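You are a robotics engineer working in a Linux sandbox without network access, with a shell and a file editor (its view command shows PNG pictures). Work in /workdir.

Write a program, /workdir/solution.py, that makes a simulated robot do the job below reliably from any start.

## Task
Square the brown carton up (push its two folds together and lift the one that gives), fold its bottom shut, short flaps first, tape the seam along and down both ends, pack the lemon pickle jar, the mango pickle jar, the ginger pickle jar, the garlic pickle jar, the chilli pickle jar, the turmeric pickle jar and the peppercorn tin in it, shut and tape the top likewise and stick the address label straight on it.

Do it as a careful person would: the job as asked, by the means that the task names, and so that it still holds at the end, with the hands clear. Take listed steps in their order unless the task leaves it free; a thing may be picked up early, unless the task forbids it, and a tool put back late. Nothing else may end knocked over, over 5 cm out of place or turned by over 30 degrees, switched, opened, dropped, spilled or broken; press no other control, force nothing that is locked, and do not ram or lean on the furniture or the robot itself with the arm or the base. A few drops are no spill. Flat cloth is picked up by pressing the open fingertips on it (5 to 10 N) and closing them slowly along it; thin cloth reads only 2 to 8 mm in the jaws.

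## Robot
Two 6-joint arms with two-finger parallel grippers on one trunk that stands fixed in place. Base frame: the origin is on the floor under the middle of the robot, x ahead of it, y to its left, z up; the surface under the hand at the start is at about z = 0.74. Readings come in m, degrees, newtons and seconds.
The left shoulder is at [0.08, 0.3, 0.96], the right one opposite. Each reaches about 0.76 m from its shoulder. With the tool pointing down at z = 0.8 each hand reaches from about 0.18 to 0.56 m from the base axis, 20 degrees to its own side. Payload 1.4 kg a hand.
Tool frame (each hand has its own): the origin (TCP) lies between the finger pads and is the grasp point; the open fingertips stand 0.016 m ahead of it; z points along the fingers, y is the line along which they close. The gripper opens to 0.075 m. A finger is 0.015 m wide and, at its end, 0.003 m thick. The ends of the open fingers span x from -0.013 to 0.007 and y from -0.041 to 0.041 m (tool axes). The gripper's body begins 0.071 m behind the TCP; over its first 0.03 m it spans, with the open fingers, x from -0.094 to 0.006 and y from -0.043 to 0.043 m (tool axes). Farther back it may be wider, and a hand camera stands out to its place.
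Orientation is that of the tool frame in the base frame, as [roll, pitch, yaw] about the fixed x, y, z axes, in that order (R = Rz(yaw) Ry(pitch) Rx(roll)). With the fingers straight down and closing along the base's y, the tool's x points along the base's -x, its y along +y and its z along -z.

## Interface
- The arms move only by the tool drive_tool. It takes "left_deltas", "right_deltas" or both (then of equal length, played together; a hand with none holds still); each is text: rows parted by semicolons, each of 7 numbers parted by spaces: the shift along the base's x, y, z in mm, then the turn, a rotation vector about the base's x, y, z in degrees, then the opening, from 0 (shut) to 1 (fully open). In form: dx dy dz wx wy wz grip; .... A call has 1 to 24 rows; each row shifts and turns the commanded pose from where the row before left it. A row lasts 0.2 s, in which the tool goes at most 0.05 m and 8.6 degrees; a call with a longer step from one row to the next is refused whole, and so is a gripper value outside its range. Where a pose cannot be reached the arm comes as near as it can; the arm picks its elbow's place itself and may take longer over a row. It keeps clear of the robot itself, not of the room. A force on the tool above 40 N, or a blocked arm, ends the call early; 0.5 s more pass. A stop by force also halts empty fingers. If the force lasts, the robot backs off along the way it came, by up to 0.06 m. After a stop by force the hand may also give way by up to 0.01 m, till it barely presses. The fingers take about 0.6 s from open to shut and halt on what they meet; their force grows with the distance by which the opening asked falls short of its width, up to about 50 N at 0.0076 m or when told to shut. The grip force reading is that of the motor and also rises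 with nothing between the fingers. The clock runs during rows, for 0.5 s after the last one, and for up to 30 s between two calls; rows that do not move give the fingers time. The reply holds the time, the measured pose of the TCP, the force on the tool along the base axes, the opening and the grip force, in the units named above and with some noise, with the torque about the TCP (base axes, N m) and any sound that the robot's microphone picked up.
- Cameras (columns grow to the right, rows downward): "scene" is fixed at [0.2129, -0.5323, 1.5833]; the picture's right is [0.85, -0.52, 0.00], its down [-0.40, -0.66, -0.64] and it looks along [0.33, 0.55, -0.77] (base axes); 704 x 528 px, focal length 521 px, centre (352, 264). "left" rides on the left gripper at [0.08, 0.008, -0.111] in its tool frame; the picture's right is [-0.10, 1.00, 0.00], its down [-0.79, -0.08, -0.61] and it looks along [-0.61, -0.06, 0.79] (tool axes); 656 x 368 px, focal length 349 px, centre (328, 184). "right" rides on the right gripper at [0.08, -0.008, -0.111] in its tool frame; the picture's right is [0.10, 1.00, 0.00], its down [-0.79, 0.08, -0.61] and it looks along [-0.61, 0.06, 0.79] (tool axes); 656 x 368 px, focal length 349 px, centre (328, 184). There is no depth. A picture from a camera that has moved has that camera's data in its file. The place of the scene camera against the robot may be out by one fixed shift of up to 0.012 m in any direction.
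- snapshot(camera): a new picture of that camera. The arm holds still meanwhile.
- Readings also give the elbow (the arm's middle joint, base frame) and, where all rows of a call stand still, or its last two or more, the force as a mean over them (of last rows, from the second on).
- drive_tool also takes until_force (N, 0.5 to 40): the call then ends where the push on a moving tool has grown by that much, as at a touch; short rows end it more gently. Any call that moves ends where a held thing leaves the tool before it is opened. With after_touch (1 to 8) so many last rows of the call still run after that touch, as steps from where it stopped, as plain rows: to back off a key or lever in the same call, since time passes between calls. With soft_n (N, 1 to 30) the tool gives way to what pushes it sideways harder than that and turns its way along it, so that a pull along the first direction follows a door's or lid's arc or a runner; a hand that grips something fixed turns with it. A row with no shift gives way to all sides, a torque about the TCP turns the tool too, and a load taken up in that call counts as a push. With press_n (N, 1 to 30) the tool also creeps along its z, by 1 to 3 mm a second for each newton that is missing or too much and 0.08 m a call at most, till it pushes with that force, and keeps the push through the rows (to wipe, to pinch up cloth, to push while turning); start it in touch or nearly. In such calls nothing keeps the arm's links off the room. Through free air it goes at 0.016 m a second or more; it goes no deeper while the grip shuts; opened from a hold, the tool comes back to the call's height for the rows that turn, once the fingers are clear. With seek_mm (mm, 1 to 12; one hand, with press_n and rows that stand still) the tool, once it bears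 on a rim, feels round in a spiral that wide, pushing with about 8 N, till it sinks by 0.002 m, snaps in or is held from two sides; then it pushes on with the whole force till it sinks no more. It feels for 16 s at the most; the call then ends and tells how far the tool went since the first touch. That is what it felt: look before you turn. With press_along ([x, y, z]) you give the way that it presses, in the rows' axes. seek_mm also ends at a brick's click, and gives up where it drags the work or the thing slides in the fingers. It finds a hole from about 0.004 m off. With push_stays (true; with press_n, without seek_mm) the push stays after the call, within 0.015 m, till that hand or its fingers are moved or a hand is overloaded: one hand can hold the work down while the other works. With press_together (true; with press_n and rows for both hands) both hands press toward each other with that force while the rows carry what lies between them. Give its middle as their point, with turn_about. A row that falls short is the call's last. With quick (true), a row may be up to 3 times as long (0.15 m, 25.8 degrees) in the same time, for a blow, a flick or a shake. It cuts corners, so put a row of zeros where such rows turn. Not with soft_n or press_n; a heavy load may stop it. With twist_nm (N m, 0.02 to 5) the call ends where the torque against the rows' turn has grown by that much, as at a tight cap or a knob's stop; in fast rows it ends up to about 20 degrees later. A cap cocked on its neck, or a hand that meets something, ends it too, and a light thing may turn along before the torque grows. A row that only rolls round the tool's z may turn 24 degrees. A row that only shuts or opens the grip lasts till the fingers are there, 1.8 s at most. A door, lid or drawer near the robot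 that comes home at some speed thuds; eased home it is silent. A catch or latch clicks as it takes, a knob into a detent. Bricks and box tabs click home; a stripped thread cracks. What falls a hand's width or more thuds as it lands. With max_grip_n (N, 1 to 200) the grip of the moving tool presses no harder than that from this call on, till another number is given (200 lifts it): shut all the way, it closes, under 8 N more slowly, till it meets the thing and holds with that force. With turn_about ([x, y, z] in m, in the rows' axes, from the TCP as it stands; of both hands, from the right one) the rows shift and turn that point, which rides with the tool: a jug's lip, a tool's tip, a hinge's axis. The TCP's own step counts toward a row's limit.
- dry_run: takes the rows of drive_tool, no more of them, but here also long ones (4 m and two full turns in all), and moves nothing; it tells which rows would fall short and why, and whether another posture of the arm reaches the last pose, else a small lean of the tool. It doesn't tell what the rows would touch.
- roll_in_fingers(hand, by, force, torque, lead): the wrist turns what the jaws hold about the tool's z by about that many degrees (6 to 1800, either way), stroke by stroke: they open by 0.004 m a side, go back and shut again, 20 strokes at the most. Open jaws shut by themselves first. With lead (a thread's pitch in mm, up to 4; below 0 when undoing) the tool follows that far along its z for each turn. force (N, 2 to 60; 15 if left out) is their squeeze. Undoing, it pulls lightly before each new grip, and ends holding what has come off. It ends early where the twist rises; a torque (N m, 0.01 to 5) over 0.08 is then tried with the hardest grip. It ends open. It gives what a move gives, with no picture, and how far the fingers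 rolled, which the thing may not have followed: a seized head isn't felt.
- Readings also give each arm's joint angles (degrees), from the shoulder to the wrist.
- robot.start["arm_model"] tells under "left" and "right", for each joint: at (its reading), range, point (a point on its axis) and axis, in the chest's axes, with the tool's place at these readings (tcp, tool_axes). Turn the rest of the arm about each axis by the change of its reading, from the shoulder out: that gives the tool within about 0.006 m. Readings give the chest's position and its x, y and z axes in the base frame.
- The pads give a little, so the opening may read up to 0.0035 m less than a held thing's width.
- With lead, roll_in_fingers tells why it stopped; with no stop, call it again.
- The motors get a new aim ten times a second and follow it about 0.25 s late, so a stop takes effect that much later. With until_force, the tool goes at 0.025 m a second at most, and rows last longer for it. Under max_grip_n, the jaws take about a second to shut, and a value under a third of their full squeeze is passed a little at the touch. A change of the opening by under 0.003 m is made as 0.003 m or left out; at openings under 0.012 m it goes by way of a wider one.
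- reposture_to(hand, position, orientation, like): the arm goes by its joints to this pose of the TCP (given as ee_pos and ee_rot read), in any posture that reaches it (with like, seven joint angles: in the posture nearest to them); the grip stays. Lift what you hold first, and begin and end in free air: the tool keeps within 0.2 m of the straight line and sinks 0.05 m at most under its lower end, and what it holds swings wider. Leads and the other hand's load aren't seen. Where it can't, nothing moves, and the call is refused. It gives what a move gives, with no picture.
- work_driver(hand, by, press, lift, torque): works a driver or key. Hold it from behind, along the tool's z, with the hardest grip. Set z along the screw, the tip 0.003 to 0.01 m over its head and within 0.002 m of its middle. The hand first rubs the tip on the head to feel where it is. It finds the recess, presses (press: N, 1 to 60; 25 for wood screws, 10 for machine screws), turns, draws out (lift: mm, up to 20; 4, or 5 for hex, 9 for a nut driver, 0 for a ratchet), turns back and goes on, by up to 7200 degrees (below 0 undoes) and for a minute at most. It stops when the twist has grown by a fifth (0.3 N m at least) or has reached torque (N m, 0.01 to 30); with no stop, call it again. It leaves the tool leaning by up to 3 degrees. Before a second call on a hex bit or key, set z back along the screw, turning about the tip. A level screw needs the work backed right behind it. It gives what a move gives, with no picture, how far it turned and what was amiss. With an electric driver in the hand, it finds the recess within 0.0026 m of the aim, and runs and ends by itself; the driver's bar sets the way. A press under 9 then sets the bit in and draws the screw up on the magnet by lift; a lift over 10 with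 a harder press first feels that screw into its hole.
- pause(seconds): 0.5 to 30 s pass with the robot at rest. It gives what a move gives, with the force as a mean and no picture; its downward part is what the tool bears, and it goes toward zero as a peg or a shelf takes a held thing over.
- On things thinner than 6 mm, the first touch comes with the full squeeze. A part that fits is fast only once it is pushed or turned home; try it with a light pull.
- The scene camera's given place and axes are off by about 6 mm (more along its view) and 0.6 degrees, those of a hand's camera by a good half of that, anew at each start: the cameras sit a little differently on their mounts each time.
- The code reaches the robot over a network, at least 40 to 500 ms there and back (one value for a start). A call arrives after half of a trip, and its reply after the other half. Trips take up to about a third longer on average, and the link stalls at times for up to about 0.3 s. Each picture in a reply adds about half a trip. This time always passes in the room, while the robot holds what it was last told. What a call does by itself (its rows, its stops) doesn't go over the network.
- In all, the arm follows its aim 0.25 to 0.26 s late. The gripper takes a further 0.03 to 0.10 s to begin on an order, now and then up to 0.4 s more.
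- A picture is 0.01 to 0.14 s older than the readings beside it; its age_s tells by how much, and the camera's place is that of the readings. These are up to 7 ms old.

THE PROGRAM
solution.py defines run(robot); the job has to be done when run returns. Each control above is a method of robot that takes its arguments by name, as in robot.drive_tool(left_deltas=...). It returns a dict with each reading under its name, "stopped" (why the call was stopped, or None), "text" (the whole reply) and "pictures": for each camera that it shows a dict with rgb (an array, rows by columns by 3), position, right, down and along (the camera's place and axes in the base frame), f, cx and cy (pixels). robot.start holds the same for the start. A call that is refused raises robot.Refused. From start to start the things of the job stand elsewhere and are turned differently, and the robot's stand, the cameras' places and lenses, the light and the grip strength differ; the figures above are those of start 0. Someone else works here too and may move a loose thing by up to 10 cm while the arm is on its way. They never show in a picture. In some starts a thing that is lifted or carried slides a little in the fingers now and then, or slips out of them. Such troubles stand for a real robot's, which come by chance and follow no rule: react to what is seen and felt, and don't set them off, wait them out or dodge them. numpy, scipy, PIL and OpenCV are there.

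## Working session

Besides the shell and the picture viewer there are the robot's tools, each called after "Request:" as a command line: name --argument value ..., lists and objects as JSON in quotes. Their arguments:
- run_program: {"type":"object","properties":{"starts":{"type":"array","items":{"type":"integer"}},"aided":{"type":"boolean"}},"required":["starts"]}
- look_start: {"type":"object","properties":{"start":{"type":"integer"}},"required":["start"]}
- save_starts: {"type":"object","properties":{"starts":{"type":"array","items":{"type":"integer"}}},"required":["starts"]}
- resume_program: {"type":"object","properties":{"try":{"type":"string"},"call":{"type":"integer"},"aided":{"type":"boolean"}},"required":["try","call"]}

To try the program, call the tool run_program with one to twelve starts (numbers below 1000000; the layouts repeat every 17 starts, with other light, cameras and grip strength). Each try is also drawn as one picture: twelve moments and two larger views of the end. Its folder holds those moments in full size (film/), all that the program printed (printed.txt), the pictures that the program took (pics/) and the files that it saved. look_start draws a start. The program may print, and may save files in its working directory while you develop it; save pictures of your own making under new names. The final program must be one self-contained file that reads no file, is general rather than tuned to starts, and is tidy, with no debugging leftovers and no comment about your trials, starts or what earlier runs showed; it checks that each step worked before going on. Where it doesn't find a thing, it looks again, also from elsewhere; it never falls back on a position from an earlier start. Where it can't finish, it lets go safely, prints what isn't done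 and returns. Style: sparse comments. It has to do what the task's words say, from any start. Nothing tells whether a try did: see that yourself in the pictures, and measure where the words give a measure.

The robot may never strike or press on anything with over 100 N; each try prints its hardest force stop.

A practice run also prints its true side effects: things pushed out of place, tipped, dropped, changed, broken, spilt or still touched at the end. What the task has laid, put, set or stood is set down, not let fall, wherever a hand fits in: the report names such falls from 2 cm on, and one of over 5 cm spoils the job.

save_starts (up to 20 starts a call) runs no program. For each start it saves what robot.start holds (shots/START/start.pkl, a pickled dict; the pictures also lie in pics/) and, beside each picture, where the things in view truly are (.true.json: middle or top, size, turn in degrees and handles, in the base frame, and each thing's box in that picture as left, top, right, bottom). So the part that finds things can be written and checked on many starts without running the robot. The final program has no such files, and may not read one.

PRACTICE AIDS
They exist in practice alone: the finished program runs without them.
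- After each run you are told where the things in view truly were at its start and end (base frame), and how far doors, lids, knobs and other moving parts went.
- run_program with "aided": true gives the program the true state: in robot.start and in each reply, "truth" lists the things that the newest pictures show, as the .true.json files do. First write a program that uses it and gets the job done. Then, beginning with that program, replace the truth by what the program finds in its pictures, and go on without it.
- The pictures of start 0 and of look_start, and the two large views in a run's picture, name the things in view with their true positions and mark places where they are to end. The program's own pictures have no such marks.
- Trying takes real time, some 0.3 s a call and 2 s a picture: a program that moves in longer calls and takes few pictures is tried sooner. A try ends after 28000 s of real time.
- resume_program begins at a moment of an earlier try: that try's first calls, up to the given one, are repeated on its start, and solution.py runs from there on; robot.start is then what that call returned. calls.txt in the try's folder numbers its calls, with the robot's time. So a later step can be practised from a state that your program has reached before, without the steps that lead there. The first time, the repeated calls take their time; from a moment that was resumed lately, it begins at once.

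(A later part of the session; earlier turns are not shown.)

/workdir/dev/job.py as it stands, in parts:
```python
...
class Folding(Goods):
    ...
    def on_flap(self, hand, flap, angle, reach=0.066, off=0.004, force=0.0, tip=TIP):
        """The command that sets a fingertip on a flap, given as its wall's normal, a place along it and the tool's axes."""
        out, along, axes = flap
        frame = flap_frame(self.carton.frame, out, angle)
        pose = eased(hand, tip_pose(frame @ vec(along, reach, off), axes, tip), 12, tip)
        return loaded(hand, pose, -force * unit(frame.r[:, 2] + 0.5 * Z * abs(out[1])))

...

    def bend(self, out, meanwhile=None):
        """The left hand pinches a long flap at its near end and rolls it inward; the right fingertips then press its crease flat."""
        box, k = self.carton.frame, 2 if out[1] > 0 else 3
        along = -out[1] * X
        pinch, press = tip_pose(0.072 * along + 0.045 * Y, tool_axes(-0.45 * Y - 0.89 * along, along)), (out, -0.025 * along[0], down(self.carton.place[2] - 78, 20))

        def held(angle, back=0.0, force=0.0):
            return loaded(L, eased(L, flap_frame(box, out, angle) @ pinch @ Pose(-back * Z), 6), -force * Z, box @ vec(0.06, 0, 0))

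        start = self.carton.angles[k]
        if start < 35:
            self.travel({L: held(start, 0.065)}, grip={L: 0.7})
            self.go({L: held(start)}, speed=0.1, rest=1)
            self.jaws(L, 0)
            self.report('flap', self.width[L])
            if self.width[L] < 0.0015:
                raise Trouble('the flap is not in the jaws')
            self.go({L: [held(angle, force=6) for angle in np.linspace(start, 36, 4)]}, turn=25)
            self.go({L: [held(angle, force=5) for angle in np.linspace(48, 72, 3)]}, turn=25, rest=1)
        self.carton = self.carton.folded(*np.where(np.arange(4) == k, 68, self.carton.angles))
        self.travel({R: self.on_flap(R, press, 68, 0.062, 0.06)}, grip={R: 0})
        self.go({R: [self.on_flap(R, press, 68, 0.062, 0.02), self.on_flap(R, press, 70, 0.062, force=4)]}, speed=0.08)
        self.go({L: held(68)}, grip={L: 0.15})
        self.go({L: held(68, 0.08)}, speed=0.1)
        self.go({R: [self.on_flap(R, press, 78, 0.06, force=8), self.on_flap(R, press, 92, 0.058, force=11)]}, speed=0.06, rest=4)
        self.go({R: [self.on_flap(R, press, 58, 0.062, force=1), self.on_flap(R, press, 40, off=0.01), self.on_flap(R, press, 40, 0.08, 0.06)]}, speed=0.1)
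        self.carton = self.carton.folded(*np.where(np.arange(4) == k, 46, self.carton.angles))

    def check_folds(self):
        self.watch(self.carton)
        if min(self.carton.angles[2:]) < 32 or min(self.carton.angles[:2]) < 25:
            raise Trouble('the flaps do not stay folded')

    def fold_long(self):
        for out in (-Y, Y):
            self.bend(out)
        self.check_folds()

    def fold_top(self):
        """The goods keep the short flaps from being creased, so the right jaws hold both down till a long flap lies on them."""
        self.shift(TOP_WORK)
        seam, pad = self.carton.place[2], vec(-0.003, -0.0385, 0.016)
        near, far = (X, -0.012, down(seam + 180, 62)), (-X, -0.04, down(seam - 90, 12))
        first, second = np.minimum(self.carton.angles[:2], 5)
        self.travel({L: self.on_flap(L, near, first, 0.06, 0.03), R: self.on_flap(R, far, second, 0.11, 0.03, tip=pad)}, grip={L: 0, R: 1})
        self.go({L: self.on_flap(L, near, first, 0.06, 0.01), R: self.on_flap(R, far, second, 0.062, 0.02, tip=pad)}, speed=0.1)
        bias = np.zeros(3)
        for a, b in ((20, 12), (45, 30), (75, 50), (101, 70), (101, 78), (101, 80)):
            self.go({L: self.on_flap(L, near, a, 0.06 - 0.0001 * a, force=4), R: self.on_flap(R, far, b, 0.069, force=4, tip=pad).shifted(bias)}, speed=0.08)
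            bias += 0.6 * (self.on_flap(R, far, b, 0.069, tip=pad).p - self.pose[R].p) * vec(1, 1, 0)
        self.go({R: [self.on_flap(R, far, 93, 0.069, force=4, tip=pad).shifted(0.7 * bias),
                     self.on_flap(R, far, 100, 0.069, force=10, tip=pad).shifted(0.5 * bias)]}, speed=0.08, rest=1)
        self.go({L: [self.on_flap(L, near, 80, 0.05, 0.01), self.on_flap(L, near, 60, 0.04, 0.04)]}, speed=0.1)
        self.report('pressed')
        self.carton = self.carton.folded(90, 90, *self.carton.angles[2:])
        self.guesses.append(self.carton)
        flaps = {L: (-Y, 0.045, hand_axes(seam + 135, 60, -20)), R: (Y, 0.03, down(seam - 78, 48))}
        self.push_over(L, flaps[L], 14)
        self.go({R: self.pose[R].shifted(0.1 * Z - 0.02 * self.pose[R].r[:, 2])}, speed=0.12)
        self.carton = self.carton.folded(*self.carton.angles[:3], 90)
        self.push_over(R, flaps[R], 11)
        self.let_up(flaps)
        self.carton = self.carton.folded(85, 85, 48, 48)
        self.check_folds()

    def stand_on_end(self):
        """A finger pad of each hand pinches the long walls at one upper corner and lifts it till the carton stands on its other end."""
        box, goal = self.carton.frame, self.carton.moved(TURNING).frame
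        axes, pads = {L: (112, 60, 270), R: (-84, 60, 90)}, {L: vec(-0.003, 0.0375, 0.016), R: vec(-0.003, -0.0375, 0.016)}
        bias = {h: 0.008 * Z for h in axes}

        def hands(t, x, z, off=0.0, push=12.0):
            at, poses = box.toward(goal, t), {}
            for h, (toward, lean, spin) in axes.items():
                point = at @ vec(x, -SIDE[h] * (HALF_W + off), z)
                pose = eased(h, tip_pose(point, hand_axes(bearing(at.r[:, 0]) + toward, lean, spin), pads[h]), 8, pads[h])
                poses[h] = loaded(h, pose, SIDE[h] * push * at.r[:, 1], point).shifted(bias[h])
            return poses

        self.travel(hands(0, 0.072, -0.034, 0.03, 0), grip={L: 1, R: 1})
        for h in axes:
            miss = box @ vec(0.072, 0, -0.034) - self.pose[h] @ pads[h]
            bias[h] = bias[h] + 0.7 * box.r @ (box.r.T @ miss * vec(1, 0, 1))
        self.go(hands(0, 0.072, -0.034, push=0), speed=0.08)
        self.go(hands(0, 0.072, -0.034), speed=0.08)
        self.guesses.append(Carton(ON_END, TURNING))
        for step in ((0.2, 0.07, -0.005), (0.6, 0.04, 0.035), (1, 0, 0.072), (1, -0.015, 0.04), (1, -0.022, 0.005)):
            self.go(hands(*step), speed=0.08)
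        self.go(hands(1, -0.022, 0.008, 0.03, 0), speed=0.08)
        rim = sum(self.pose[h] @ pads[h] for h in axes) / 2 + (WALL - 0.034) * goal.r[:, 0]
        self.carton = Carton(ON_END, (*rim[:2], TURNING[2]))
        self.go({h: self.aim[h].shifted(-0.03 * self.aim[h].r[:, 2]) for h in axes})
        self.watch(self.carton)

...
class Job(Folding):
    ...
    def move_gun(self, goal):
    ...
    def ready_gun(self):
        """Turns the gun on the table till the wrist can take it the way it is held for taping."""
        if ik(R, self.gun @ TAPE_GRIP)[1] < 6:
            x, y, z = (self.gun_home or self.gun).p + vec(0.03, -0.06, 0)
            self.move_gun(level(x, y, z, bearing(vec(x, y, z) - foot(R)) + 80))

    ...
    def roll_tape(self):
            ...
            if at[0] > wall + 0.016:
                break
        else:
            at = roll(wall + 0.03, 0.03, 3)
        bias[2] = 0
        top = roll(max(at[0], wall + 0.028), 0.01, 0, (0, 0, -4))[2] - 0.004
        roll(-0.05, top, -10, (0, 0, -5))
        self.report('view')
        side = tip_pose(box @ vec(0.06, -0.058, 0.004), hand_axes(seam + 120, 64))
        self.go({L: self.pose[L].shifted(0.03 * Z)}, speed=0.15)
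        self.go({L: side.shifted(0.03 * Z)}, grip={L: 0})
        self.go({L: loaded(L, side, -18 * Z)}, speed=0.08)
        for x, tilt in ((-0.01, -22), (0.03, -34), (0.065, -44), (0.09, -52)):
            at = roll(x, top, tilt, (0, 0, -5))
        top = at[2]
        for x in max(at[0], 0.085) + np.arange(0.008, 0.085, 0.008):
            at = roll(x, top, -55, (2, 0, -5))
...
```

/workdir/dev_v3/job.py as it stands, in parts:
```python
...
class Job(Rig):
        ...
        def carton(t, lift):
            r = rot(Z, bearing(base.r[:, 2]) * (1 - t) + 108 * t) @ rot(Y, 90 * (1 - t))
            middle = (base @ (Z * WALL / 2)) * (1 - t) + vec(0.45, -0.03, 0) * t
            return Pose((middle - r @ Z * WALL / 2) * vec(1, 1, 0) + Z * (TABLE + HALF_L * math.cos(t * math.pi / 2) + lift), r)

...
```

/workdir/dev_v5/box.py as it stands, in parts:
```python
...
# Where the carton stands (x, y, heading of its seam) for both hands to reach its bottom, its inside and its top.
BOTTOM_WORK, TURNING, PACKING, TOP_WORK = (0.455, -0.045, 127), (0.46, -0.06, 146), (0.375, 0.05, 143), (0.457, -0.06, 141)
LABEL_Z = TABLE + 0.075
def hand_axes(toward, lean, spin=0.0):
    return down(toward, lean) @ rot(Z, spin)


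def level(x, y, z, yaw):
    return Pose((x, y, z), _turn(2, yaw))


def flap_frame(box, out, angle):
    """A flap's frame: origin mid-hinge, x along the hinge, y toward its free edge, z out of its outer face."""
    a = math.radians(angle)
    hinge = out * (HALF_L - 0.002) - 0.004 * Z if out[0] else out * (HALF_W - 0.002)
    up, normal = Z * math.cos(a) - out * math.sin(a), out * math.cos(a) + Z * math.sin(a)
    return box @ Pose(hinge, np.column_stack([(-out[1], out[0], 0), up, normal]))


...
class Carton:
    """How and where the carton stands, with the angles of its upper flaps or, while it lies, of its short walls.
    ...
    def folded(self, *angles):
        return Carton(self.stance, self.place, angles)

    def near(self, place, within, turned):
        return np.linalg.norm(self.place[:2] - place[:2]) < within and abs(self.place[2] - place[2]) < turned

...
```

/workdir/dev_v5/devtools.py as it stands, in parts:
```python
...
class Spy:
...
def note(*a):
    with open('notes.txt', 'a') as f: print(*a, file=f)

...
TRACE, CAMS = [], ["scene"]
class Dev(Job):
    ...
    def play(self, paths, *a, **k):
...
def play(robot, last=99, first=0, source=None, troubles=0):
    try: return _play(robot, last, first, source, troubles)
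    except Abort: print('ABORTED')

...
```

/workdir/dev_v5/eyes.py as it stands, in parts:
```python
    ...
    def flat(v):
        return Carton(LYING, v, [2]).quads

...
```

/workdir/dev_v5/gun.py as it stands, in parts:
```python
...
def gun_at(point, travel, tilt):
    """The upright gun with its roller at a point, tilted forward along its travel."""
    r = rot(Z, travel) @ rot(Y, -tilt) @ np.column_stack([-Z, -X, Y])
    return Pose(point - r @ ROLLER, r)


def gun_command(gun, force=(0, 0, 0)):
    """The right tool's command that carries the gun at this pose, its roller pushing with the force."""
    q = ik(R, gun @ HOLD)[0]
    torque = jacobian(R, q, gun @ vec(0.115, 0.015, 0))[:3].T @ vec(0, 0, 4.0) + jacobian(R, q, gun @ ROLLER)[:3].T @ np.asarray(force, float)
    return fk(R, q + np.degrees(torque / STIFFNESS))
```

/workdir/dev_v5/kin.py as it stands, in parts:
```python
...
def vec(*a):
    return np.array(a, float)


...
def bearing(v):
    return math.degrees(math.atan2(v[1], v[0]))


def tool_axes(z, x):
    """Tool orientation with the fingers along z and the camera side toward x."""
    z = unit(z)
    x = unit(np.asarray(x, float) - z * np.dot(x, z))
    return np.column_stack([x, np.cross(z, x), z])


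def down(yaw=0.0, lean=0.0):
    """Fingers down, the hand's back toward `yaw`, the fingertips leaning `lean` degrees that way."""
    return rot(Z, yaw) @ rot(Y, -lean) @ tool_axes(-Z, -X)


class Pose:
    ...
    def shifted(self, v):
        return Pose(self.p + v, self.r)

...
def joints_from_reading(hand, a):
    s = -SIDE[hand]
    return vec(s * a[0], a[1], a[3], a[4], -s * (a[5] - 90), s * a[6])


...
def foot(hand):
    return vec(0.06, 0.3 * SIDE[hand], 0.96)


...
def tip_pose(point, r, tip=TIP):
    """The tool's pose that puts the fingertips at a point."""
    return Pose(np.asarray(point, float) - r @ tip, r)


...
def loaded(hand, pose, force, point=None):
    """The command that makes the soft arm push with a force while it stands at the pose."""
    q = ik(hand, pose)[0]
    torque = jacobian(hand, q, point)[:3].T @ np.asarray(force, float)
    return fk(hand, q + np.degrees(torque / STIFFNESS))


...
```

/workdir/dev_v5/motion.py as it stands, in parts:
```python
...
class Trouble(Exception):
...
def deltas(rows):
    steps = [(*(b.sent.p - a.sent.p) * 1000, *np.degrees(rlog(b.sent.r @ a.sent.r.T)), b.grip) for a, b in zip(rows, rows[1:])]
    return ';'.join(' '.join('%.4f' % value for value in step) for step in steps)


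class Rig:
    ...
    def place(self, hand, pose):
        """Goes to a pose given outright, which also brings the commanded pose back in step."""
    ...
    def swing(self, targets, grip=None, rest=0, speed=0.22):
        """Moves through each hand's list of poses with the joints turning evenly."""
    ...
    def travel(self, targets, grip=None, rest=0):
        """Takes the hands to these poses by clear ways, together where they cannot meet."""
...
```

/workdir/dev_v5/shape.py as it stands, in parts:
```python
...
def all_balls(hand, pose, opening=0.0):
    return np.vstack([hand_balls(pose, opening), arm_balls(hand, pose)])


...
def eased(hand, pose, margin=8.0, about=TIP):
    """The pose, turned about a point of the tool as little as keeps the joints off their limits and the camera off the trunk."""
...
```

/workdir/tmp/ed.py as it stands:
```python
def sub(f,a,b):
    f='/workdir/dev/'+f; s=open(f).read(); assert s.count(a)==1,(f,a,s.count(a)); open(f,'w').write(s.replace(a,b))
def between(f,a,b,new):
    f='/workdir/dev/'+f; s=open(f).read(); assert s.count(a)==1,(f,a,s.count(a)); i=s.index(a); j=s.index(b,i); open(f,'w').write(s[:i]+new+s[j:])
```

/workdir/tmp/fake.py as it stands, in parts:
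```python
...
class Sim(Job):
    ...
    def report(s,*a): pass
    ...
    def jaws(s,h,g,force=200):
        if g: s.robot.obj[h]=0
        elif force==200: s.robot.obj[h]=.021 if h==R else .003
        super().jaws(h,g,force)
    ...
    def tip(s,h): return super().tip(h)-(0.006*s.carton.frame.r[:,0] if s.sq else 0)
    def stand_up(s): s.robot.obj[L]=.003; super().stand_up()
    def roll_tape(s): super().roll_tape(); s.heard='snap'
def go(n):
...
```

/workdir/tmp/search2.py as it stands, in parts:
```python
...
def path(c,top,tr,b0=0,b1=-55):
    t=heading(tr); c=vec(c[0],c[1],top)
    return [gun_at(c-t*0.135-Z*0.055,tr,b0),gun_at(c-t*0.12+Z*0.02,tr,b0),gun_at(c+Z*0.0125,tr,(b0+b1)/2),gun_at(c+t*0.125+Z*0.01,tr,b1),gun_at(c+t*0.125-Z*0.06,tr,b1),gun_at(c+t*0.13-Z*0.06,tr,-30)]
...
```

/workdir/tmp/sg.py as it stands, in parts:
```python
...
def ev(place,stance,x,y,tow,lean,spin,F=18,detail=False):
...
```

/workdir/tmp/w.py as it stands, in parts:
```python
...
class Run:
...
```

```bash
cd /workdir/tmp; cat > sg3.py <<'E'
from sg import *
ev((0.426,-0.065,136),BOTTOM_UP,0.06,-0.058,120,64,0,detail=True)
for pl in((0.44,-0.075,131),(0.435,-0.08,134),(0.43,-0.085,133)):
  print(pl)
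  for a in((0.07,135,72,-10),(0.07,145,72,0),(0.07,150,60,0),(0.07,125,72,-10),(0.06,120,64,0)): print(a,end=' ');ev(pl,BOTTOM_UP,a[0],-0.058,*a[1:],detail=True)
E
python sg3.py; cd ..; grep -h -B2 "would meet" runs/04[67]_start6/printed.txt runs/073_start6/printed.txt| cut -c1-200; grep -h "gap" runs/047_start6/printed.txt runs/049_start6/printed.txt | cut -c1-100 | head -20
```

```text
true [116.  82.  78.  85.  83.  65.  57.  74.  76.  91.] cmd [157. 120. 109. 102.  80.  61.  56.  70.  98.  87.] gun [74. 42. 34. 28. 33. 25. 25. 42. 44. 48.] m 25 board 103 [-19.  34.  86.  49. -63.  78.]
(0.44, -0.075, 131)
(0.07, 135, 72, -10) true [137.  92.  84.  84.  81.  56.  48.  71.  72.  88.] cmd [185. 142. 121.  97.  73.  49.  42.  63.  91.  81.] gun [84. 50. 39. 30. 30. 37. 34. 49. 36. 50.] m 20 board 115 [-17.  29. 102.  14. -68.  42.]
(0.07, 145, 72, 0) true [137.  85.  72.  65.  62.  55.  56.  68.  47.  62.] cmd [189. 142. 118.  90.  65.  48.  48.  54.  73.  61.] gun [84. 50. 39. 30. 28. 23. 28. 33. 30. 29.] m 28 board 163 [-19.  21. 117. -11. -60.  34.]
(0.07, 150, 60, 0) true [112.  57.  48.  51.  46.  42.  55.  74.  38.  52.] cmd [160. 114.  92.  64.  42.  36.  42.  50.  51.  41.] gun [84. 43. 26. 11. 11. 13. 17. 20. 14. 12.] m 42 board 171 [-23.  18. 111.   6. -46.  37.]
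(0.07, 125, 72, -10) true [137.  98.  93.  95.  69.  47.  39.  56.  84.  78.] cmd [184. 135. 121.  96.  67.  44.  37.  50.  94.  75.] gun [83. 50. 40. 30. 30. 16.  8. 38. 37. 55.] m 16 board 74 [-17.  40.  81.  50. -72.  70.]
(0.06, 120, 64, 0) true [116.  82.  78.  85.  59.  37.  32.  46.  76.  67.] cmd [157. 117. 107.  86.  56.  36.  32.  41.  80.  62.] gun [74. 42. 34. 28. 22.  2. -7. 21. 44. 37.] m 21 board 68 [-20.  45.  67.  67. -64.  89.]
(0.435, -0.08, 134)
(0.07, 135, 72, -10) true [137.  92.  84.  84.  88.  77.  68.  89.  72.  88.] cmd [184. 145. 130. 104.  83.  71.  63.  82.  92.  85.] gun [84. 50. 39. 30. 30. 43. 49. 49. 36. 50.] m 23 board 139 [-19.  25. 109.   2. -65.  34.]
(0.07, 145, 72, 0) true [137.  85.  72.  65.  67.  58.  59.  70.  47.  63.] cmd [191. 143. 129. 101.  74.  56.  57.  58.  78.  66.] gun [84. 50. 39. 30. 28. 28. 28. 33. 30. 29.] m 32 board 185 [-21.  19. 122. -18. -56.  28.]
(0.07, 150, 60, 0) true [112.  57.  48.  51.  49.  44.  56.  74.  38.  54.] cmd [157. 112.  98.  70.  46.  43.  43.  51.  54.  44.] gun [84. 43. 26. 11. 11. 13. 17. 20. 14. 12.] m 46 board 191 [-25.  16. 116.   1. -42.  32.]
(0.07, 125, 72, -10) true [137.  98.  93.  95.  90.  70.  61.  79.  84. 100.] cmd [185. 140. 125. 109.  86.  66.  59.  74. 110.  94.] gun [83. 50. 40. 30. 30. 36. 32. 49. 37. 55.] m 17 board 97 [-18.  34.  92.  33. -71.  58.]
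(0.06, 120, 64, 0) true [116.  82.  78.  85.  80.  60.  54.  70.  76.  88.] cmd [158. 119. 108. 100.  76.  56.  53.  65. 101.  84.] gun [74. 42. 34. 28. 33. 23. 18. 43. 44. 48.] m 24 board 87 [-21.  39.  78.  54. -64.  80.]
(0.43, -0.085, 133)
(0.07, 135, 72, -10) true [137.  92.  84.  84.  88.  76.  66.  88.  72.  88.] cmd [184. 145. 129. 104.  82.  70.  61.  81.  92.  85.] gun [84. 50. 39. 30. 30. 43. 49. 49. 36. 50.] m 23 board 139 [-20.  25. 109.   3. -65.  34.]
(0.07, 145, 72, 0) true [137.  85.  72.  65.  66.  58.  58.  69.  47.  63.] cmd [191. 143. 128. 100.  73.  55.  56.  58.  78.  65.] gun [84. 50. 39. 30. 28. 28. 28. 33. 30. 29.] m 32 board 186 [-22.  19. 122. -18. -56.  29.]
(0.07, 150, 60, 0) true [112.  57.  48.  51.  48.  44.  56.  74.  38.  54.] cmd [157. 113.  97.  70.  46.  43.  43.  51.  54.  44.] gun [84. 43. 26. 11. 11. 13. 17. 20. 14. 12.] m 45 board 192 [-26.  16. 115.   2. -43.  32.]
(0.07, 125, 72, -10) true [137.  98.  93.  95.  89.  68.  60.  78.  84.  98.] cmd [185. 140. 124. 109.  85.  65.  58.  73. 110.  93.] gun [83. 50. 40. 30. 30. 34. 30. 49. 37. 55.] m 17 board 97 [-19.  34.  91.  34. -71.  59.]
(0.06, 120, 64, 0) true [116.  82.  78.  85.  78.  58.  53.  68.  76.  87.] cmd [158. 119. 108.  99.  75.  54.  51.  63. 100.  83.] gun [74. 42. 34. 28. 33. 22. 16. 42. 44. 48.] m 24 board 88 [-21.  39.  77.  55. -64.  80.]
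#236 start walls [90.0] c[ 0.461 -0.047  0.869] u127 tilt180 bb=91 fb=91 lb=100 rb=100 
  [237 drive_tool]  {'right hand out of reach, approached as far as the arm can': 'row 1 (row 1: the arm would meet the other arm; short by 0.008 m and 1.0 degrees)'}
#237 edge roller [0.055 0.009 0.028] beta -57 roll 0 yaw 2 F [-3.  2.  1.] [ 0.     0.002 -0.048] bb=91 fb=91 
  [238 drive_tool]  {'right hand out of reach, approached as far as the arm can': 'row 1 (row 1: the arm would meet the other arm; short by 0.009 m and 0.0 degrees)'}
#238 edge roller [0.055 0.009 0.028] beta -57 roll -0 yaw 2 F [-3.  3.  2.] [ 0.     0.002 -0.048] bb=91 fb=91 
  [239 drive_tool]  {'right hand out of reach, approached as far as the arm can': 'row 1 (row 1: the arm would meet the other arm; short by 0.009 m and 0.0 degrees)'}
#239 edge roller [0.055 0.009 0.028] beta -57 roll -0 yaw 2 F [-3.  3.  1.] [ 0.     0.002 -0.048] bb=91 fb=91 
  [240 drive_tool]  {'right hand out of reach, approached as far as the arm can': 'row 1 (row 1: the arm would meet the other arm; short by 0.009 m and 0.0 degrees)'}
#240 edge roller [0.055 0.009 0.028] beta -57 roll -0 yaw 2 F [-3.  2.  2.] [ 0.     0.002 -0.048] bb=91 fb=91 
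  [241 drive_tool]  {'right hand out of reach, approached as far as the arm can': 'row 1 (row 1: the arm would meet the other arm; short by 0.008 m and 0.0 degrees)'}
#241 edge roller [0.055 0.009 0.028] beta -57 roll -0 yaw 2 F [-3.  3.  1.] [ 0.     0.002 -0.048] bb=91 fb=91 
  [242 drive_tool]  {'right hand out of reach, approached as far as the arm can': 'row 1 (row 1: the arm would meet the other arm; short by 0.009 m and 0.0 degrees)'}
#242 edge roller [0.055 0.009 0.028] beta -57 roll -0 yaw 1 F [-2.  3.  2.] [ 0.     0.002 -0.048] bb=91 fb=91 
  [243 drive_tool]  {'right hand out of reach, approached as far as the arm can': 'row 1 (row 1: the arm would meet the other arm; short by 0.008 m and 0.0 degrees)'}
#243 edge roller [0.055 0.009 0.028] beta -57 roll -0 yaw 1 F [-3.  3.  1.] [ 0.     0.002 -0.048] bb=91 fb=91 
  [244 drive_tool]  {'right hand out of reach, approached as far as the arm can': 'row 1 (row 1: the arm would meet the other arm; short by 0.009 m and 0.0 degrees)'}
#244 edge roller [0.055 0.009 0.028] beta -57 roll -0 yaw 1 F [-3.  3.  1.] [ 0.     0.002 -0.048] bb=91 fb=91 
  [245 drive_tool]  {'right hand out of reach, approached as far as the arm can': 'row 1 (row 1: the arm would meet the other arm; short by 0.009 m and 0.0 degrees)'}
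--
  [237 drive_tool]  {'the left forearm leant on something, up to 10 N': ''}
#237 edge gap0.031 roller [0.087 0.01  0.028] beta -44 roll -2 yaw 8 F [-11.   9.  -2.] [ 0.003 -0.005 -0.047] bb=91 fb=91 
  [238 drive_tool]  {'right hand out of reach, approached as far as the arm can': 'row 1 (row 1: the arm would meet the other arm; short by 0.009 m and 0.0 degrees)', 'the left forearm leant on someth
#238 edge gap0.024 roller [0.087 0.01  0.028] beta -44 roll -2 yaw 8 F [-12.   7.  -2.] [ 0.002 -0.005 -0.047] bb=91 fb=91 
  [239 drive_tool]  {'right hand out of reach, approached as far as the arm can': 'row 1 (row 1: the arm would meet the other arm; short by 0.008 m and 0.0 degrees)', 'the left forearm leant on someth
#239 edge gap0.018 roller [0.087 0.01  0.028] beta -44 roll -2 yaw 8 F [-12.   8.  -2.] [ 0.002 -0.005 -0.047] bb=91 fb=91 
  [240 drive_tool]  {'right hand out of reach, approached as far as the arm can': 'row 1 (row 1: the arm would meet the other arm; short by 0.009 m and 0.0 degrees)', 'the left forearm leant on someth
#240 edge gap0.012 roller [0.087 0.01  0.028] beta -44 roll -2 yaw 8 F [-10.   8.  -2.] [ 0.002 -0.005 -0.047] bb=91 fb=91 
  [241 drive_tool]  {'right hand out of reach, approached as far as the arm can': 'row 1 (row 1: the arm would meet the other arm; short by 0.009 m and 0.0 degrees)', 'the left forearm leant on someth
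--
  [601 drive_tool]  {'the left forearm leant on something, up to 7 N': ''}
0.132 -0.010 [33. 21. 48.] [-14.  16.  -1.]
  [602 drive_tool]  {'right hand out of reach, approached as far as the arm can': 'row 1 (row 1: the arm would meet the other arm; short by 0.009 m and 0.0 degrees)'}
0.136 -0.010 [33. 21. 48.] [-15.  15.  -2.]
  [603 drive_tool]  {'right hand out of reach, approached as far as the arm can': 'row 1 (row 1: the arm would meet the other arm; short by 0.01 m and 0.0 degrees)'}
0.140 -0.010 [34. 21. 48.] [-15.  15.  -3.]
  [604 drive_tool]  {'right hand out of reach, approached as far as the arm can': 'row 1 (row 1: the arm would meet the other arm; short by 0.007 m and 1.0 degrees)'}
0.122 -0.008 [33. 21. 48.] [-13.  14.  -3.]
  [605 drive_tool]  {'right hand out of reach, approached as far as the arm can': 'row 1 (row 1: the arm would meet the other arm; short by 0.009 m and 0.0 degrees)'}
0.033 -0.008 [33. 21. 48.] [-14.  14.  -1.]
  [606 drive_tool]  {'right hand out of reach, approached as far as the arm can': 'row 1 (row 1: the arm would meet the other arm; short by 0.01 m and 0.0 degrees)'}
0.033 -0.050 [33. 21. 48.] [-14.  14.  -1.]
  [607 drive_tool]  {'right hand out of reach, approached as far as the arm can': 'row 1 (row 1: the arm would meet the other arm; short by 0.01 m and 2.0 degrees)'}
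0.033 -0.050 [33. 21. 48.] [-14.  15.  -2.]
  [608 drive_tool]  {'right hand out of reach, approached as far as the arm can': 'row 1 (row 1: the arm would meet the other arm; short by 0.008 m and 1.0 degrees)'}
0.061 -0.045 [33. 21. 48.] [-15.  16.  -2.]
  [609 drive_tool]  {'left hand out of reach, approached as far as the arm can': 'row 3 (row 3: joint 4 at its end (1 is at the shoulder); short by 0.011 m and 2.0 degrees)'}
  [610 drive_tool]  {'right hand out of reach, approached as far as the arm can': 'row 3 (row 3: the arm would meet the other arm; short by 0.017 m and 1.0 degrees)'}
#230 top gap0.138 roller [-0.005 -0.01   0.023] beta -15 roll -2 yaw 1 F [-1. -5.  3.] [ 0.     0.00
#231 top gap0.104 roller [0.044 0.    0.026] beta -28 roll -1 yaw 1 F [-2.  2.  1.] [ 0.     0.002 -
#233 top gap0.065 roller [0.081 0.005 0.028] beta -42 roll -0 yaw 1 F [-4.  5. -1.] [ 0.002  0.002 -
#234 edge gap0.051 roller [0.084 0.007 0.028] beta -44 roll -1 yaw 3 F [-8.  8. -2.] [ 0.002  0.002 
#235 edge gap0.044 roller [0.085 0.008 0.028] beta -44 roll -2 yaw 5 F [-10.   7.  -2.] [ 0.002 -0. 
#236 edge gap0.038 roller [0.086 0.009 0.028] beta -44 roll -2 yaw 7 F [-11.   7.  -2.] [ 0.002 -0.0
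#237 edge gap0.031 roller [0.087 0.01  0.028] beta -44 roll -2 yaw 8 F [-11.   9.  -2.] [ 0.003 -0.0
#238 edge gap0.024 roller [0.087 0.01  0.028] beta -44 roll -2 yaw 8 F [-12.   7.  -2.] [ 0.002 -0.0
#239 edge gap0.018 roller [0.087 0.01  0.028] beta -44 roll -2 yaw 8 F [-12.   8.  -2.] [ 0.002 -0.0
#240 edge gap0.012 roller [0.087 0.01  0.028] beta -44 roll -2 yaw 8 F [-10.   8.  -2.] [ 0.002 -0.0
#241 edge gap0.007 roller [0.087 0.01  0.028] beta -44 roll -2 yaw 8 F [-12.   7.  -2.] [ 0.002 -0.0
```

```bash
cd /workdir/tmp; cat > g1.py <<'E'
from w import *
r=Run('091_start16')
for n,name,a,rr in r.log:
    if n in(218,219,220,221):
        Q={h:joints_from_reading(h,rr[h+'_joint angles']) for h in(L,R)}; B={h:all_balls(h,fk(h,Q[h]),0.02) for h in(L,R)}
        d=np.linalg.norm(B[L][:,None,:3]-B[R][None,:,:3],axis=2)-B[L][:,None,3]-B[R][None,:,3]; i,j=np.unravel_index(d.argmin(),d.shape)
        print(n,d.min(),i-len(B[L]),j-len(B[R]),Q[L].round())
E
python g1.py
```

```text
218 0.11199601820527337 -18 -46 [-15.  52.  55.  86. -62. 108.]
219 0.07435429137479402 -20 -46 [-15.  52.  55.  86. -62. 108.]
220 0.06645642500231765 -20 -46 [-15.  52.  55.  86. -62. 108.]
221 0.06645642500231765 -20 -46 [-15.  52.  55.  86. -62. 108.]
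```

```bash
cd /workdir; cat > solution.py <<'E'
import sys; sys.path.insert(0,'/workdir/dev')
from devtools import *
PATH=[(-0.01,.011,-22),(0.03,.011,-34),(0.045,.011,-38),(0.065,.011,-44),(0.09,.011,-52),(0.12,0.005,-55),(0.135,-0.02,-57),(0.115,-0.057,-58),(0.115,-0.057,-34),(0.143,-0.05,-35)]
def run(robot):
    g=Dev(Spy(robot)); g.fixtures=[]
    def box(pl): return Carton(BOTTOM_UP,pl,[90]*4).frame
    def gp(pl,p): return gun_command(gun_at(box(pl)@vec(p[0],0,p[1]),pl[2],p[2]),box(pl).r@vec(0,0,-5))
    base=(0.435,-0.08,133)
    g.travel({R:gp(base,(-0.08,0.03,-5))},grip={R:0.3})
    for a in((0.06,120,64,0),(0.07,135,72,-10),(0.07,125,72,-10),(0.07,145,72,0),(0.07,135,72,-40),(0.07,135,72,25),(0.04,135,72,-10)):
      for pl in(base,(0.447,-0.068,128),(0.45,-0.05,127)):
        out=[]
        for F in(0,18):
            side=eased(L,tip_pose(box(pl)@vec(a[0],-0.058,0.004),hand_axes(pl[2]+a[1],a[2],a[3])),4)
            try: g.swing({L:loaded(L,side,-F*Z)},grip={L:0})
            except Trouble as t: out.append('T'); continue
            rows=g.rows(R,[]); ps=[rows[0].sent]+[gp(pl,p) for p in PATH]
            r=robot.dry_run(right_deltas=deltas([Row(p,p,0,0.3) for p in ps]))
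            bl=all_balls(L,g.pose[L],0)
            out.append((re.findall(r'row (\d+): ([a-z ]{12})',r['text']),[round(1e3*gap(bl,all_balls(R,p,.02))) for p in ps[1:]]))
        note(a,pl,*out)
    print(r['text'])
E
```

```text
(no output)
```

Request:
run_program --starts '[6]' --aided true

```text
start 6: the program ran to its end; ended at 81 s after 85 calls; force stops 0; side effects: none; picture: runs/092_start6/film.png
truly, at the start (base frame, m): brown carton middle [0.435, 0.03, 0.742], turned -90.0 degrees; lemon pickle jar middle [0.26, 0.24, 0.775], turned -124.0 degrees; brown carton inside top [0.393, 0.03, 0.823], turned -90.0 degrees; mango pickle jar middle [0.376, 0.186, 0.775], turned -51.0 degrees; ginger pickle jar middle [0.609, 0.344, 0.775], turned -44.0 degrees; garlic pickle jar middle [0.402, 0.403, 0.775], turned 85.0 degrees; chilli pickle jar middle [0.565, 0.22, 0.775], turned 149.0 degrees; turmeric pickle jar middle [0.604, 0.131, 0.775], turned -24.0 degrees; peppercorn tin middle [0.643, 0.263, 0.766], turned 78.0 degrees; address label middle [0.65, -0.31, 0.815], turned -90.0 degrees; brown carton back bottom flap middle [0.346, -0.13, 0.751], turned to 0.0 degrees (shut 90.0, open 0.0); brown carton front bottom flap middle [0.346, 0.03, 0.742], turned to 0.0 degrees (shut 90.0, open 0.0); brown carton left bottom flap middle [0.35, 0.06, 0.748], turned to 0.0 degrees (shut 90.0, open 0.0); brown carton right bottom flap middle [0.35, -0.16, 0.745], turned to -0.0 degrees (shut 90.0, open 0.0); brown carton back wall middle [0.435, -0.13, 0.751], turned to 178.0 degrees (shut 90.0, open 0.0); brown carton left wall middle [0.435, 0.06, 0.748], turned to 2.0 degrees (shut 90.0, open 0.0)
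truly, at the end (base frame, m): brown carton middle [0.435, 0.03, 0.742], turned -90.0 degrees; lemon pickle jar middle [0.26, 0.24, 0.775], turned -124.0 degrees; brown carton inside top [0.393, 0.03, 0.823], turned -90.0 degrees; mango pickle jar middle [0.376, 0.186, 0.775], turned -51.0 degrees; ginger pickle jar middle [0.609, 0.344, 0.775], turned -44.0 degrees; garlic pickle jar middle [0.402, 0.403, 0.775], turned 85.0 degrees; chilli pickle jar middle [0.565, 0.22, 0.775], turned 149.0 degrees; turmeric pickle jar middle [0.604, 0.131, 0.775], turned -24.0 degrees; peppercorn tin middle [0.643, 0.263, 0.766], turned 78.0 degrees; address label middle [0.65, -0.31, 0.815], turned -90.0 degrees; brown carton left wall middle [0.435, 0.06, 0.748], turned to 2.0 degrees (shut 90.0, open 0.0); brown carton left top flap middle [0.52, 0.06, 0.748], turned to 0.0 degrees (shut 90.0, open 0.0); brown carton front top flap middle [0.524, 0.03, 0.742], turned to 0.0 degrees (shut 90.0, open 0.0); brown carton left bottom flap middle [0.35, 0.06, 0.748], turned to 0.0 degrees (shut 90.0, open 0.0); brown carton front bottom flap middle [0.346, 0.03, 0.742], turned to 0.0 degrees (shut 90.0, open 0.0); brown carton back wall middle [0.435, -0.13, 0.751], turned to 178.0 degrees (shut 90.0, open 0.0)
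truly, parts that move: brown carton back bottom flap turns from 90 (shut) to 0 (open) degrees: 0 at the start, 0 to 0 on the way, 0 at the end; brown carton front bottom flap turns from 90 (shut) to 0 (open) degrees: 0 at the start, 0 to 0 on the way, 0 at the end; brown carton left bottom flap turns from 90 (shut) to 0 (open) degrees: 0 at the start, 0 to 0 on the way, 0 at the end; brown carton right bottom flap turns from 90 (shut) to 0 (open) degrees: -0 at the start, -0 to -0 on the way, -0 at the end; brown carton back wall turns from 90 (shut) to 0 (open) degrees: 178 at the start, 178 to 178 on the way, 178 at the end; brown carton left wall turns from 90 (shut) to 0 (open) degrees: 2 at the start, 2 to 2 on the way, 2 at the end; brown carton back top flap turns from 90 (shut) to 0 (open) degrees: 0 at the start, 0 to 0 on the way, 0 at the end; brown carton right top flap turns from 90 (shut) to 0 (open) degrees: -0 at the start, -0 to -0 on the way, -0 at the end
right hand would fall short: row 5, 6, 7 (row 5: the arm would meet the other arm; short by 0.045 m and 6.0 degrees; another posture of the arm reaches the last pose)
```

```bash
cd /workdir; cat runs/092_start6/notes.txt | sed 's/the arm woul/X/g; s/, /,/g' | cut -c1-260
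```

```text
(0.06,120,64,0) (0.435,-0.08,133) ([],[116,81,78,85,74,53,44,62,77,83]) ([],[158,119,109,97,70,50,44,57,96,79])
(0.06,120,64,0) (0.447,-0.068,128) ([('6','X')],[113,79,76,70,36,15,7,17,62,44]) ([('8','X')],[159,114,95,75,40,21,8,14,62,44])
(0.06,120,64,0) (0.45,-0.05,127) ([('5','X')],[117,83,80,57,23,1,-9,-1,48,29]) ([('6','X')],[159,109,87,64,29,8,-5,-4,50,32])
(0.07,135,72,-10) (0.435,-0.08,133) ([],[137,91,84,84,87,70,57,82,74,90]) ([],[182,142,127,102,80,64,52,75,92,86])
(0.07,135,72,-10) (0.447,-0.068,128) ([],[135,89,82,83,58,29,20,48,72,71]) ([],[185,131,109,85,51,24,15,39,89,63])
(0.07,135,72,-10) (0.45,-0.05,127) ([],[133,87,80,77,40,10,2,31,70,53]) ([('6','X')],[181,119,97,68,33,5,-4,21,71,45])
(0.07,125,72,-10) (0.435,-0.08,133) ([],[135,96,91,95,84,63,51,72,86,94]) ([],[184,140,125,109,80,59,49,66,111,89])
(0.07,125,72,-10) (0.447,-0.068,128) ([],[135,96,91,78,47,23,11,28,76,56]) ([],[183,130,109,81,47,25,14,22,73,54])
(0.07,125,72,-10) (0.45,-0.05,127) ([('6','X')],[136,97,92,67,33,8,-4,6,59,41]) ([('7','X')],[182,123,102,73,38,15,1,3,61,42])
(0.07,145,72,0) (0.435,-0.08,133) ([],[136,82,70,65,63,57,57,69,48,64]) ([],[188,139,125,97,69,51,51,55,76,64])
(0.07,145,72,0) (0.447,-0.068,128) ([],[136,83,71,66,55,45,32,63,48,59]) ([],[186,129,106,77,54,33,24,52,67,57])
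(0.07,145,72,0) (0.45,-0.05,127) ([],[134,81,69,63,54,31,19,43,48,63]) ([('6','X')],[184,120,97,69,48,18,9,40,65,56])
(0.07,135,72,-40) (0.435,-0.08,133) ([],[143,117,117,108,89,67,54,77,98,101]) ([],[184,149,130,108,84,64,52,72,106,95])
(0.07,135,72,-40) (0.447,-0.068,128) ([],[138,112,113,88,53,25,16,41,92,65]) ([],[188,132,111,82,50,24,13,33,82,60])
(0.07,135,72,-40) (0.45,-0.05,127) ([('6','X')],[139,114,102,71,35,7,-3,22,73,47]) ([('6','X')],[188,122,102,68,34,9,-4,14,66,44])
(0.07,135,72,25) (0.435,-0.08,133) ([],[137,97,87,76,75,70,60,73,48,59]) ([],[190,149,128,102,74,63,54,72,80,75])
(0.07,135,72,25) (0.447,-0.068,128) ([],[133,92,82,72,67,37,27,57,44,55]) ([],[186,130,109,84,56,28,19,47,80,70])
(0.07,135,72,25) (0.45,-0.05,127) ([],[134,92,83,72,48,18,9,40,45,56]) ([('6','X')],[186,123,100,76,39,10,1,30,81,52])
(0.04,135,72,-10) (0.435,-0.08,133) ([],[118,86,86,91,78,61,50,73,87,90]) ([],[172,130,111,89,75,55,45,65,87,79])
(0.04,135,72,-10) (0.447,-0.068,128) ([],[116,85,86,80,47,19,12,38,86,60]) ([('6','X')],[174,117,97,72,41,15,7,28,73,51])
(0.04,135,72,-10) (0.45,-0.05,127) ([('6','X')],[117,85,86,64,30,1,-6,21,69,42]) ([('5','X')],[170,107,87,57,25,-1,-11,11,57,35])
```

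```bash
cd /workdir/tmp; sed -n 60,100p fake.py; cat > e2.py <<'E'
from ed import *
sub('box.py','(0.455, -0.045, 127)','(0.435, -0.08, 133)')
sub('job.py',"side = tip_pose(box @ vec(0.06, -0.058, 0.004), hand_axes(seam + 120, 64))","side = tip_pose(box @ vec(0.07, -0.058, 0.004), hand_axes(seam + 137, 72, 5))")
sub('job.py',"""            x, y, z = (self.gun_home or self.gun).p + vec(0.03, -0.06, 0)
            self.move_gun(level(x, y, z, bearing(vec(x, y, z) - foot(R)) + 80))""","""            home = (self.gun_home or self.gun).p
            point = home + vec(0.03, np.clip(-0.47 - home[1], -0.08, -0.04), 0)
            self.move_gun(level(*point, bearing(point - foot(R)) + 80))""")
between('job.py','    def bend(self','    def check_folds(self','''    def bend(self, out):
        """The left hand pinches a long flap at its near end and rolls it inward; the right fingertips then press its crease flat."""
        box, which, along = self.carton.frame, np.arange(4) == (2 if out[1] > 0 else 3), -out[1] * X
        pinch = tip_pose(0.083 * along + 0.042 * Y, tool_axes(-0.42 * Y - 0.91 * along, along))
        press = out, -0.02 * along[0], down(self.carton.place[2] - 78, 20)

        def held(angle, back=0.0, force=0.0):
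            return loaded(L, eased(L, flap_frame(box, out, angle) @ pinch.shifted(back * along), 6), -force * Z, box @ vec(0.06, 0, 0))

        start = self.carton.angles[which][0]
        self.travel({L: held(start, 0.06)}, grip={L: 0.7})
        self.go({L: held(start)}, speed=0.1, rest=1)
        self.jaws(L, 0)
        self.report('flap', self.width[L])
        if self.width[L] < 0.0015:
            raise Trouble('the flap is not in the jaws')
        self.go({L: [held(angle, force=6 - angle / 60) for angle in np.linspace(start, 72, 7)]}, turn=25, rest=1)
        self.carton = self.carton.folded(*np.where(which, 70, self.carton.angles))
        self.travel({R: self.on_flap(R, press, 70, 0.062, 0.06)}, grip={R: 0})
        self.go({R: [self.on_flap(R, press, 70, 0.062, 0.02), self.on_flap(R, press, 72, 0.062, force=6)]}, speed=0.08)
        self.go({L: held(71)}, grip={L: 0.15})
        self.go({L: held(71, 0.055)}, speed=0.1)
        self.go({R: [self.on_flap(R, press, 80, 0.06, force=8), self.on_flap(R, press, 92, 0.058, force=10)]}, speed=0.06, rest=4)
        self.go({R: [self.on_flap(R, press, 58, 0.062, force=1), self.on_flap(R, press, 40, off=0.01), self.on_flap(R, press, 40, 0.08, 0.06)]}, speed=0.1)
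        self.carton = self.carton.folded(*np.where(which, 48, self.carton.angles))

''')
E
python e2.py
```

```text
def go(n):
    s=Sim(n); t=time.time(); out=[]
    for what,step in STEPS:
        s.robot.low=99
        try: getattr(s,step.__name__)()
        except Trouble as e:
            tb=[f for f in traceback.extract_tb(e.__traceback__) if 'job.py' in f.filename]
            out.append('FAIL %s: %s %s'%(what,e,[f.lineno for f in tb])); break
        if s.robot.low<2: out.append('%s %.0f'%(step.__name__,s.robot.low))
    return '%d cpu %.0f robot %.0f %s | %s'%(n,time.time()-t,s.robot.clock,' '.join(s.moves),'; '.join(out))
if __name__=='__main__':
    from multiprocessing import Pool
    with Pool(2) as p:
        for r in p.imap(go,[int(a) for a in sys.argv[1:]] or range(17)): print(r,flush=True)
```

```bash
cd /workdir/tmp; cat > e3.py <<'E'
from ed import *
between('job.py','    def bend(self','    def check_folds(self','''    def pinching(self, out, angle, back=0.0, force=0.0):
        """The left tool's command that holds a long flap by its near end, with the carton pressed down against the crease's stiffness."""
        box, along = self.carton.frame, -out[1] * X
        pinch = tip_pose((0.083 + back) * along + 0.042 * Y, tool_axes(-0.42 * Y - 0.91 * along, along))
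        return loaded(L, eased(L, flap_frame(box, out, angle) @ pinch, 6), -force * Z, box @ vec(0.06, 0, 0))

    def roll_in(self, out):
        """Turns a long flap inward by the wrist; a push from the side would only shove the carton away."""
        start = self.carton.angle_of(out)
        self.travel({L: self.pinching(out, start, 0.06)}, grip={L: 0.7})
        self.go({L: self.pinching(out, start)}, speed=0.1, rest=1)
        self.jaws(L, 0)
        self.report('flap', self.width[L])
        if self.width[L] < 0.0015:
            raise Trouble('the flap is not in the jaws')
        self.go({L: [self.pinching(out, angle, force=6 - angle / 60) for angle in np.linspace(start, 72, 7)]}, turn=25, rest=1)
        self.carton = self.carton.with_flap(out, 70)

    def crease(self, out):
        """The right fingertips take a long flap over from the left hand and press it flat, so that it comes only half way up again."""
        flap = out, 0.02 * out[1], down(self.carton.place[2] - 78, 20)
        self.travel({R: self.on_flap(R, flap, 70, 0.062, 0.06)}, grip={R: 0})
        self.go({R: [self.on_flap(R, flap, 70, 0.062, 0.02), self.on_flap(R, flap, 72, 0.062, force=6)]}, speed=0.08)
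        self.go({L: self.pinching(out, 71)}, grip={L: 0.15})
        self.go({L: self.pinching(out, 71, 0.055)}, speed=0.1)
        self.go({R: [self.on_flap(R, flap, 80, 0.06, force=8), self.on_flap(R, flap, 92, 0.058, force=10)]}, speed=0.06, rest=4)
        self.go({R: [self.on_flap(R, flap, 58, 0.062, force=1), self.on_flap(R, flap, 40, off=0.01), self.on_flap(R, flap, 40, 0.08, 0.06)]}, speed=0.1)
        self.carton = self.carton.with_flap(out, 48)

''')
between('job.py','    def fold_long(self','    def fold_top(self','''    def fold_long(self):
        for out in (-Y, Y):
            if self.carton.angle_of(out) < 38:
                self.roll_in(out)
                self.crease(out)
        self.check_folds()

''')
between('job.py',"        flaps = {L: (-Y, 0.045, hand_axes(seam + 135","    def stand_on_end(self","""        self.roll_in(-Y)
        self.go({R: self.pose[R].shifted(0.08 * Z - 0.02 * self.pose[R].r[:, 2])}, speed=0.12)
        self.crease(-Y)
        self.fold_long()

""")
sub('box.py','''    def near(self, place''','''    def angle_of(self, side):
        return self.angles[2 if side[1] > 0 else 3]

    def with_flap(self, side, angle):
        return self.folded(*self.angles[:2], *((angle, self.angles[3]) if side[1] > 0 else (self.angles[2], angle)))

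    def near(self, place''')
E
python e3.py; sed -i 's/    def stand_up(s): s.robot.obj\[L\]=.003; super().stand_up()/&\n    def ready_gun(s):\n        super().ready_gun(); b=moved(s.gun,GUN_BALLS); s.moves.append("[gun %.0f]"%(1e3*clearance(b[:,:3],b[:,3],s.carton.blocks)))/' fake.py; OMP_NUM_THREADS=1 python fake.py
```

```text
0 cpu 6 robot 856 ch36 le0 [gun 80] [gun 80] le35 ma36 ma0 gi0 ga0 ch0 tu0 pe0 [gun 97] | 
1 cpu 7 robot 896 pe36 ch36 le0 gi0 [gun 98] [gun 98] le35 ma0 gi0 ga0 ch0 tu26 tu0 pe0 [gun 122] | 
2 cpu 7 robot 885 pe0 gi0 ch0 le0 [gun 145] [gun 145] le35 ma0 gi0 ga0 ch0 tu0 pe0 [gun 175] | 
3 cpu 8 robot 927 le54 gi0 ma0 [gun 18] [gun 18] le46 le35 ma0 gi0 ga0 ch26 ch0 tu0 pe36 pe0 [gun 30] | 
4 cpu 6 robot 869 ch0 gi0 ma0 [gun 85] [gun 85] le35 ma0 gi0 ga0 ch0 tu0 pe0 [gun 110] | 
5 cpu 6 robot 883 ch0 le0 ma0 [gun 80] [gun 80] le35 ma0 gi0 ga36 ga0 ch0 tu0 pe36 pe0 [gun 97] | 
6 cpu 6 robot 919 tu26 ch0 ma0 ch0 [gun 80] [gun 80] le35 ma0 gi26 gi0 ga0 ch0 tu0 pe36 pe0 [gun 97] | 
7 cpu 7 robot 903 pe36 ch36 tu0 le0 ga0 ma0 [gun 98] [gun 98] le35 ma0 gi0 ga0 ch0 tu0 pe0 [gun 122] | 
8 cpu 8 robot 880 gi36 ga0 ma0 ch0 [gun 80] [gun 80] le35 ma0 gi0 ga0 ch0 tu0 pe0 [gun 97] | 
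9 cpu 8 robot 965 ch46 ma26 gi0 tu0 le0 Rpe36 pe14 le26 [gun 80] [gun 80] le35 ma0 gi0 ga0 ch0 tu0 pe0 [gun 97] | 
10 cpu 8 robot 924 tu26 le0 ga0 ma0 [gun 85] [gun 85] le35 ma0 gi0 ga0 ch26 ch0 tu0 pe46 pe0 [gun 110] | 
11 cpu 7 robot 932 ch46 ga26 pe0 le0 le0 [gun 91] [gun 91] le35 ma0 gi0 ga0 ch46 ch0 tu36 tu0 pe0 [gun 111] | 
12 cpu 9 robot 940 tu46 ga26 pe0 le0 gi0 [gun 85] [gun 85] le35 ma0 gi0 ga0 ch26 ch0 tu46 tu0 pe0 [gun 110] | 
13 cpu 8 robot 984 ch36 gi0 le0 gi26 [gun 20] [gun 20] le35 ma14 ma0 gi26 gi0 ga26 ga0 ch0 tu36 tu0 pe46 pe0 [gun 34] | 
14 cpu 9 robot 900 pe36 le0 gi0 tu0 [gun 80] [gun 80] le35 ma0 gi0 ga14 ga0 ch0 tu0 pe0 [gun 97] | 
15 cpu 8 robot 901 pe46 gi0 le0 [gun 20] [gun 20] le35 ma0 gi0 ga0 ch36 ch0 tu26 tu0 pe0 [gun 34] | 
16 cpu 8 robot 926 pe54 ch0 tu0 ch0 [gun 74] [gun 74] le35 ma36 ma0 gi36 gi0 ga0 ch0 tu0 pe0 [gun 99] | 
```

```bash
cd /workdir; cat > solution.py <<'E'
import sys; sys.path.insert(0,'/workdir/dev')
from devtools import *
TRACE.extend([5,9])
def run(robot): play(robot)
E
```

```text
(no output)
```

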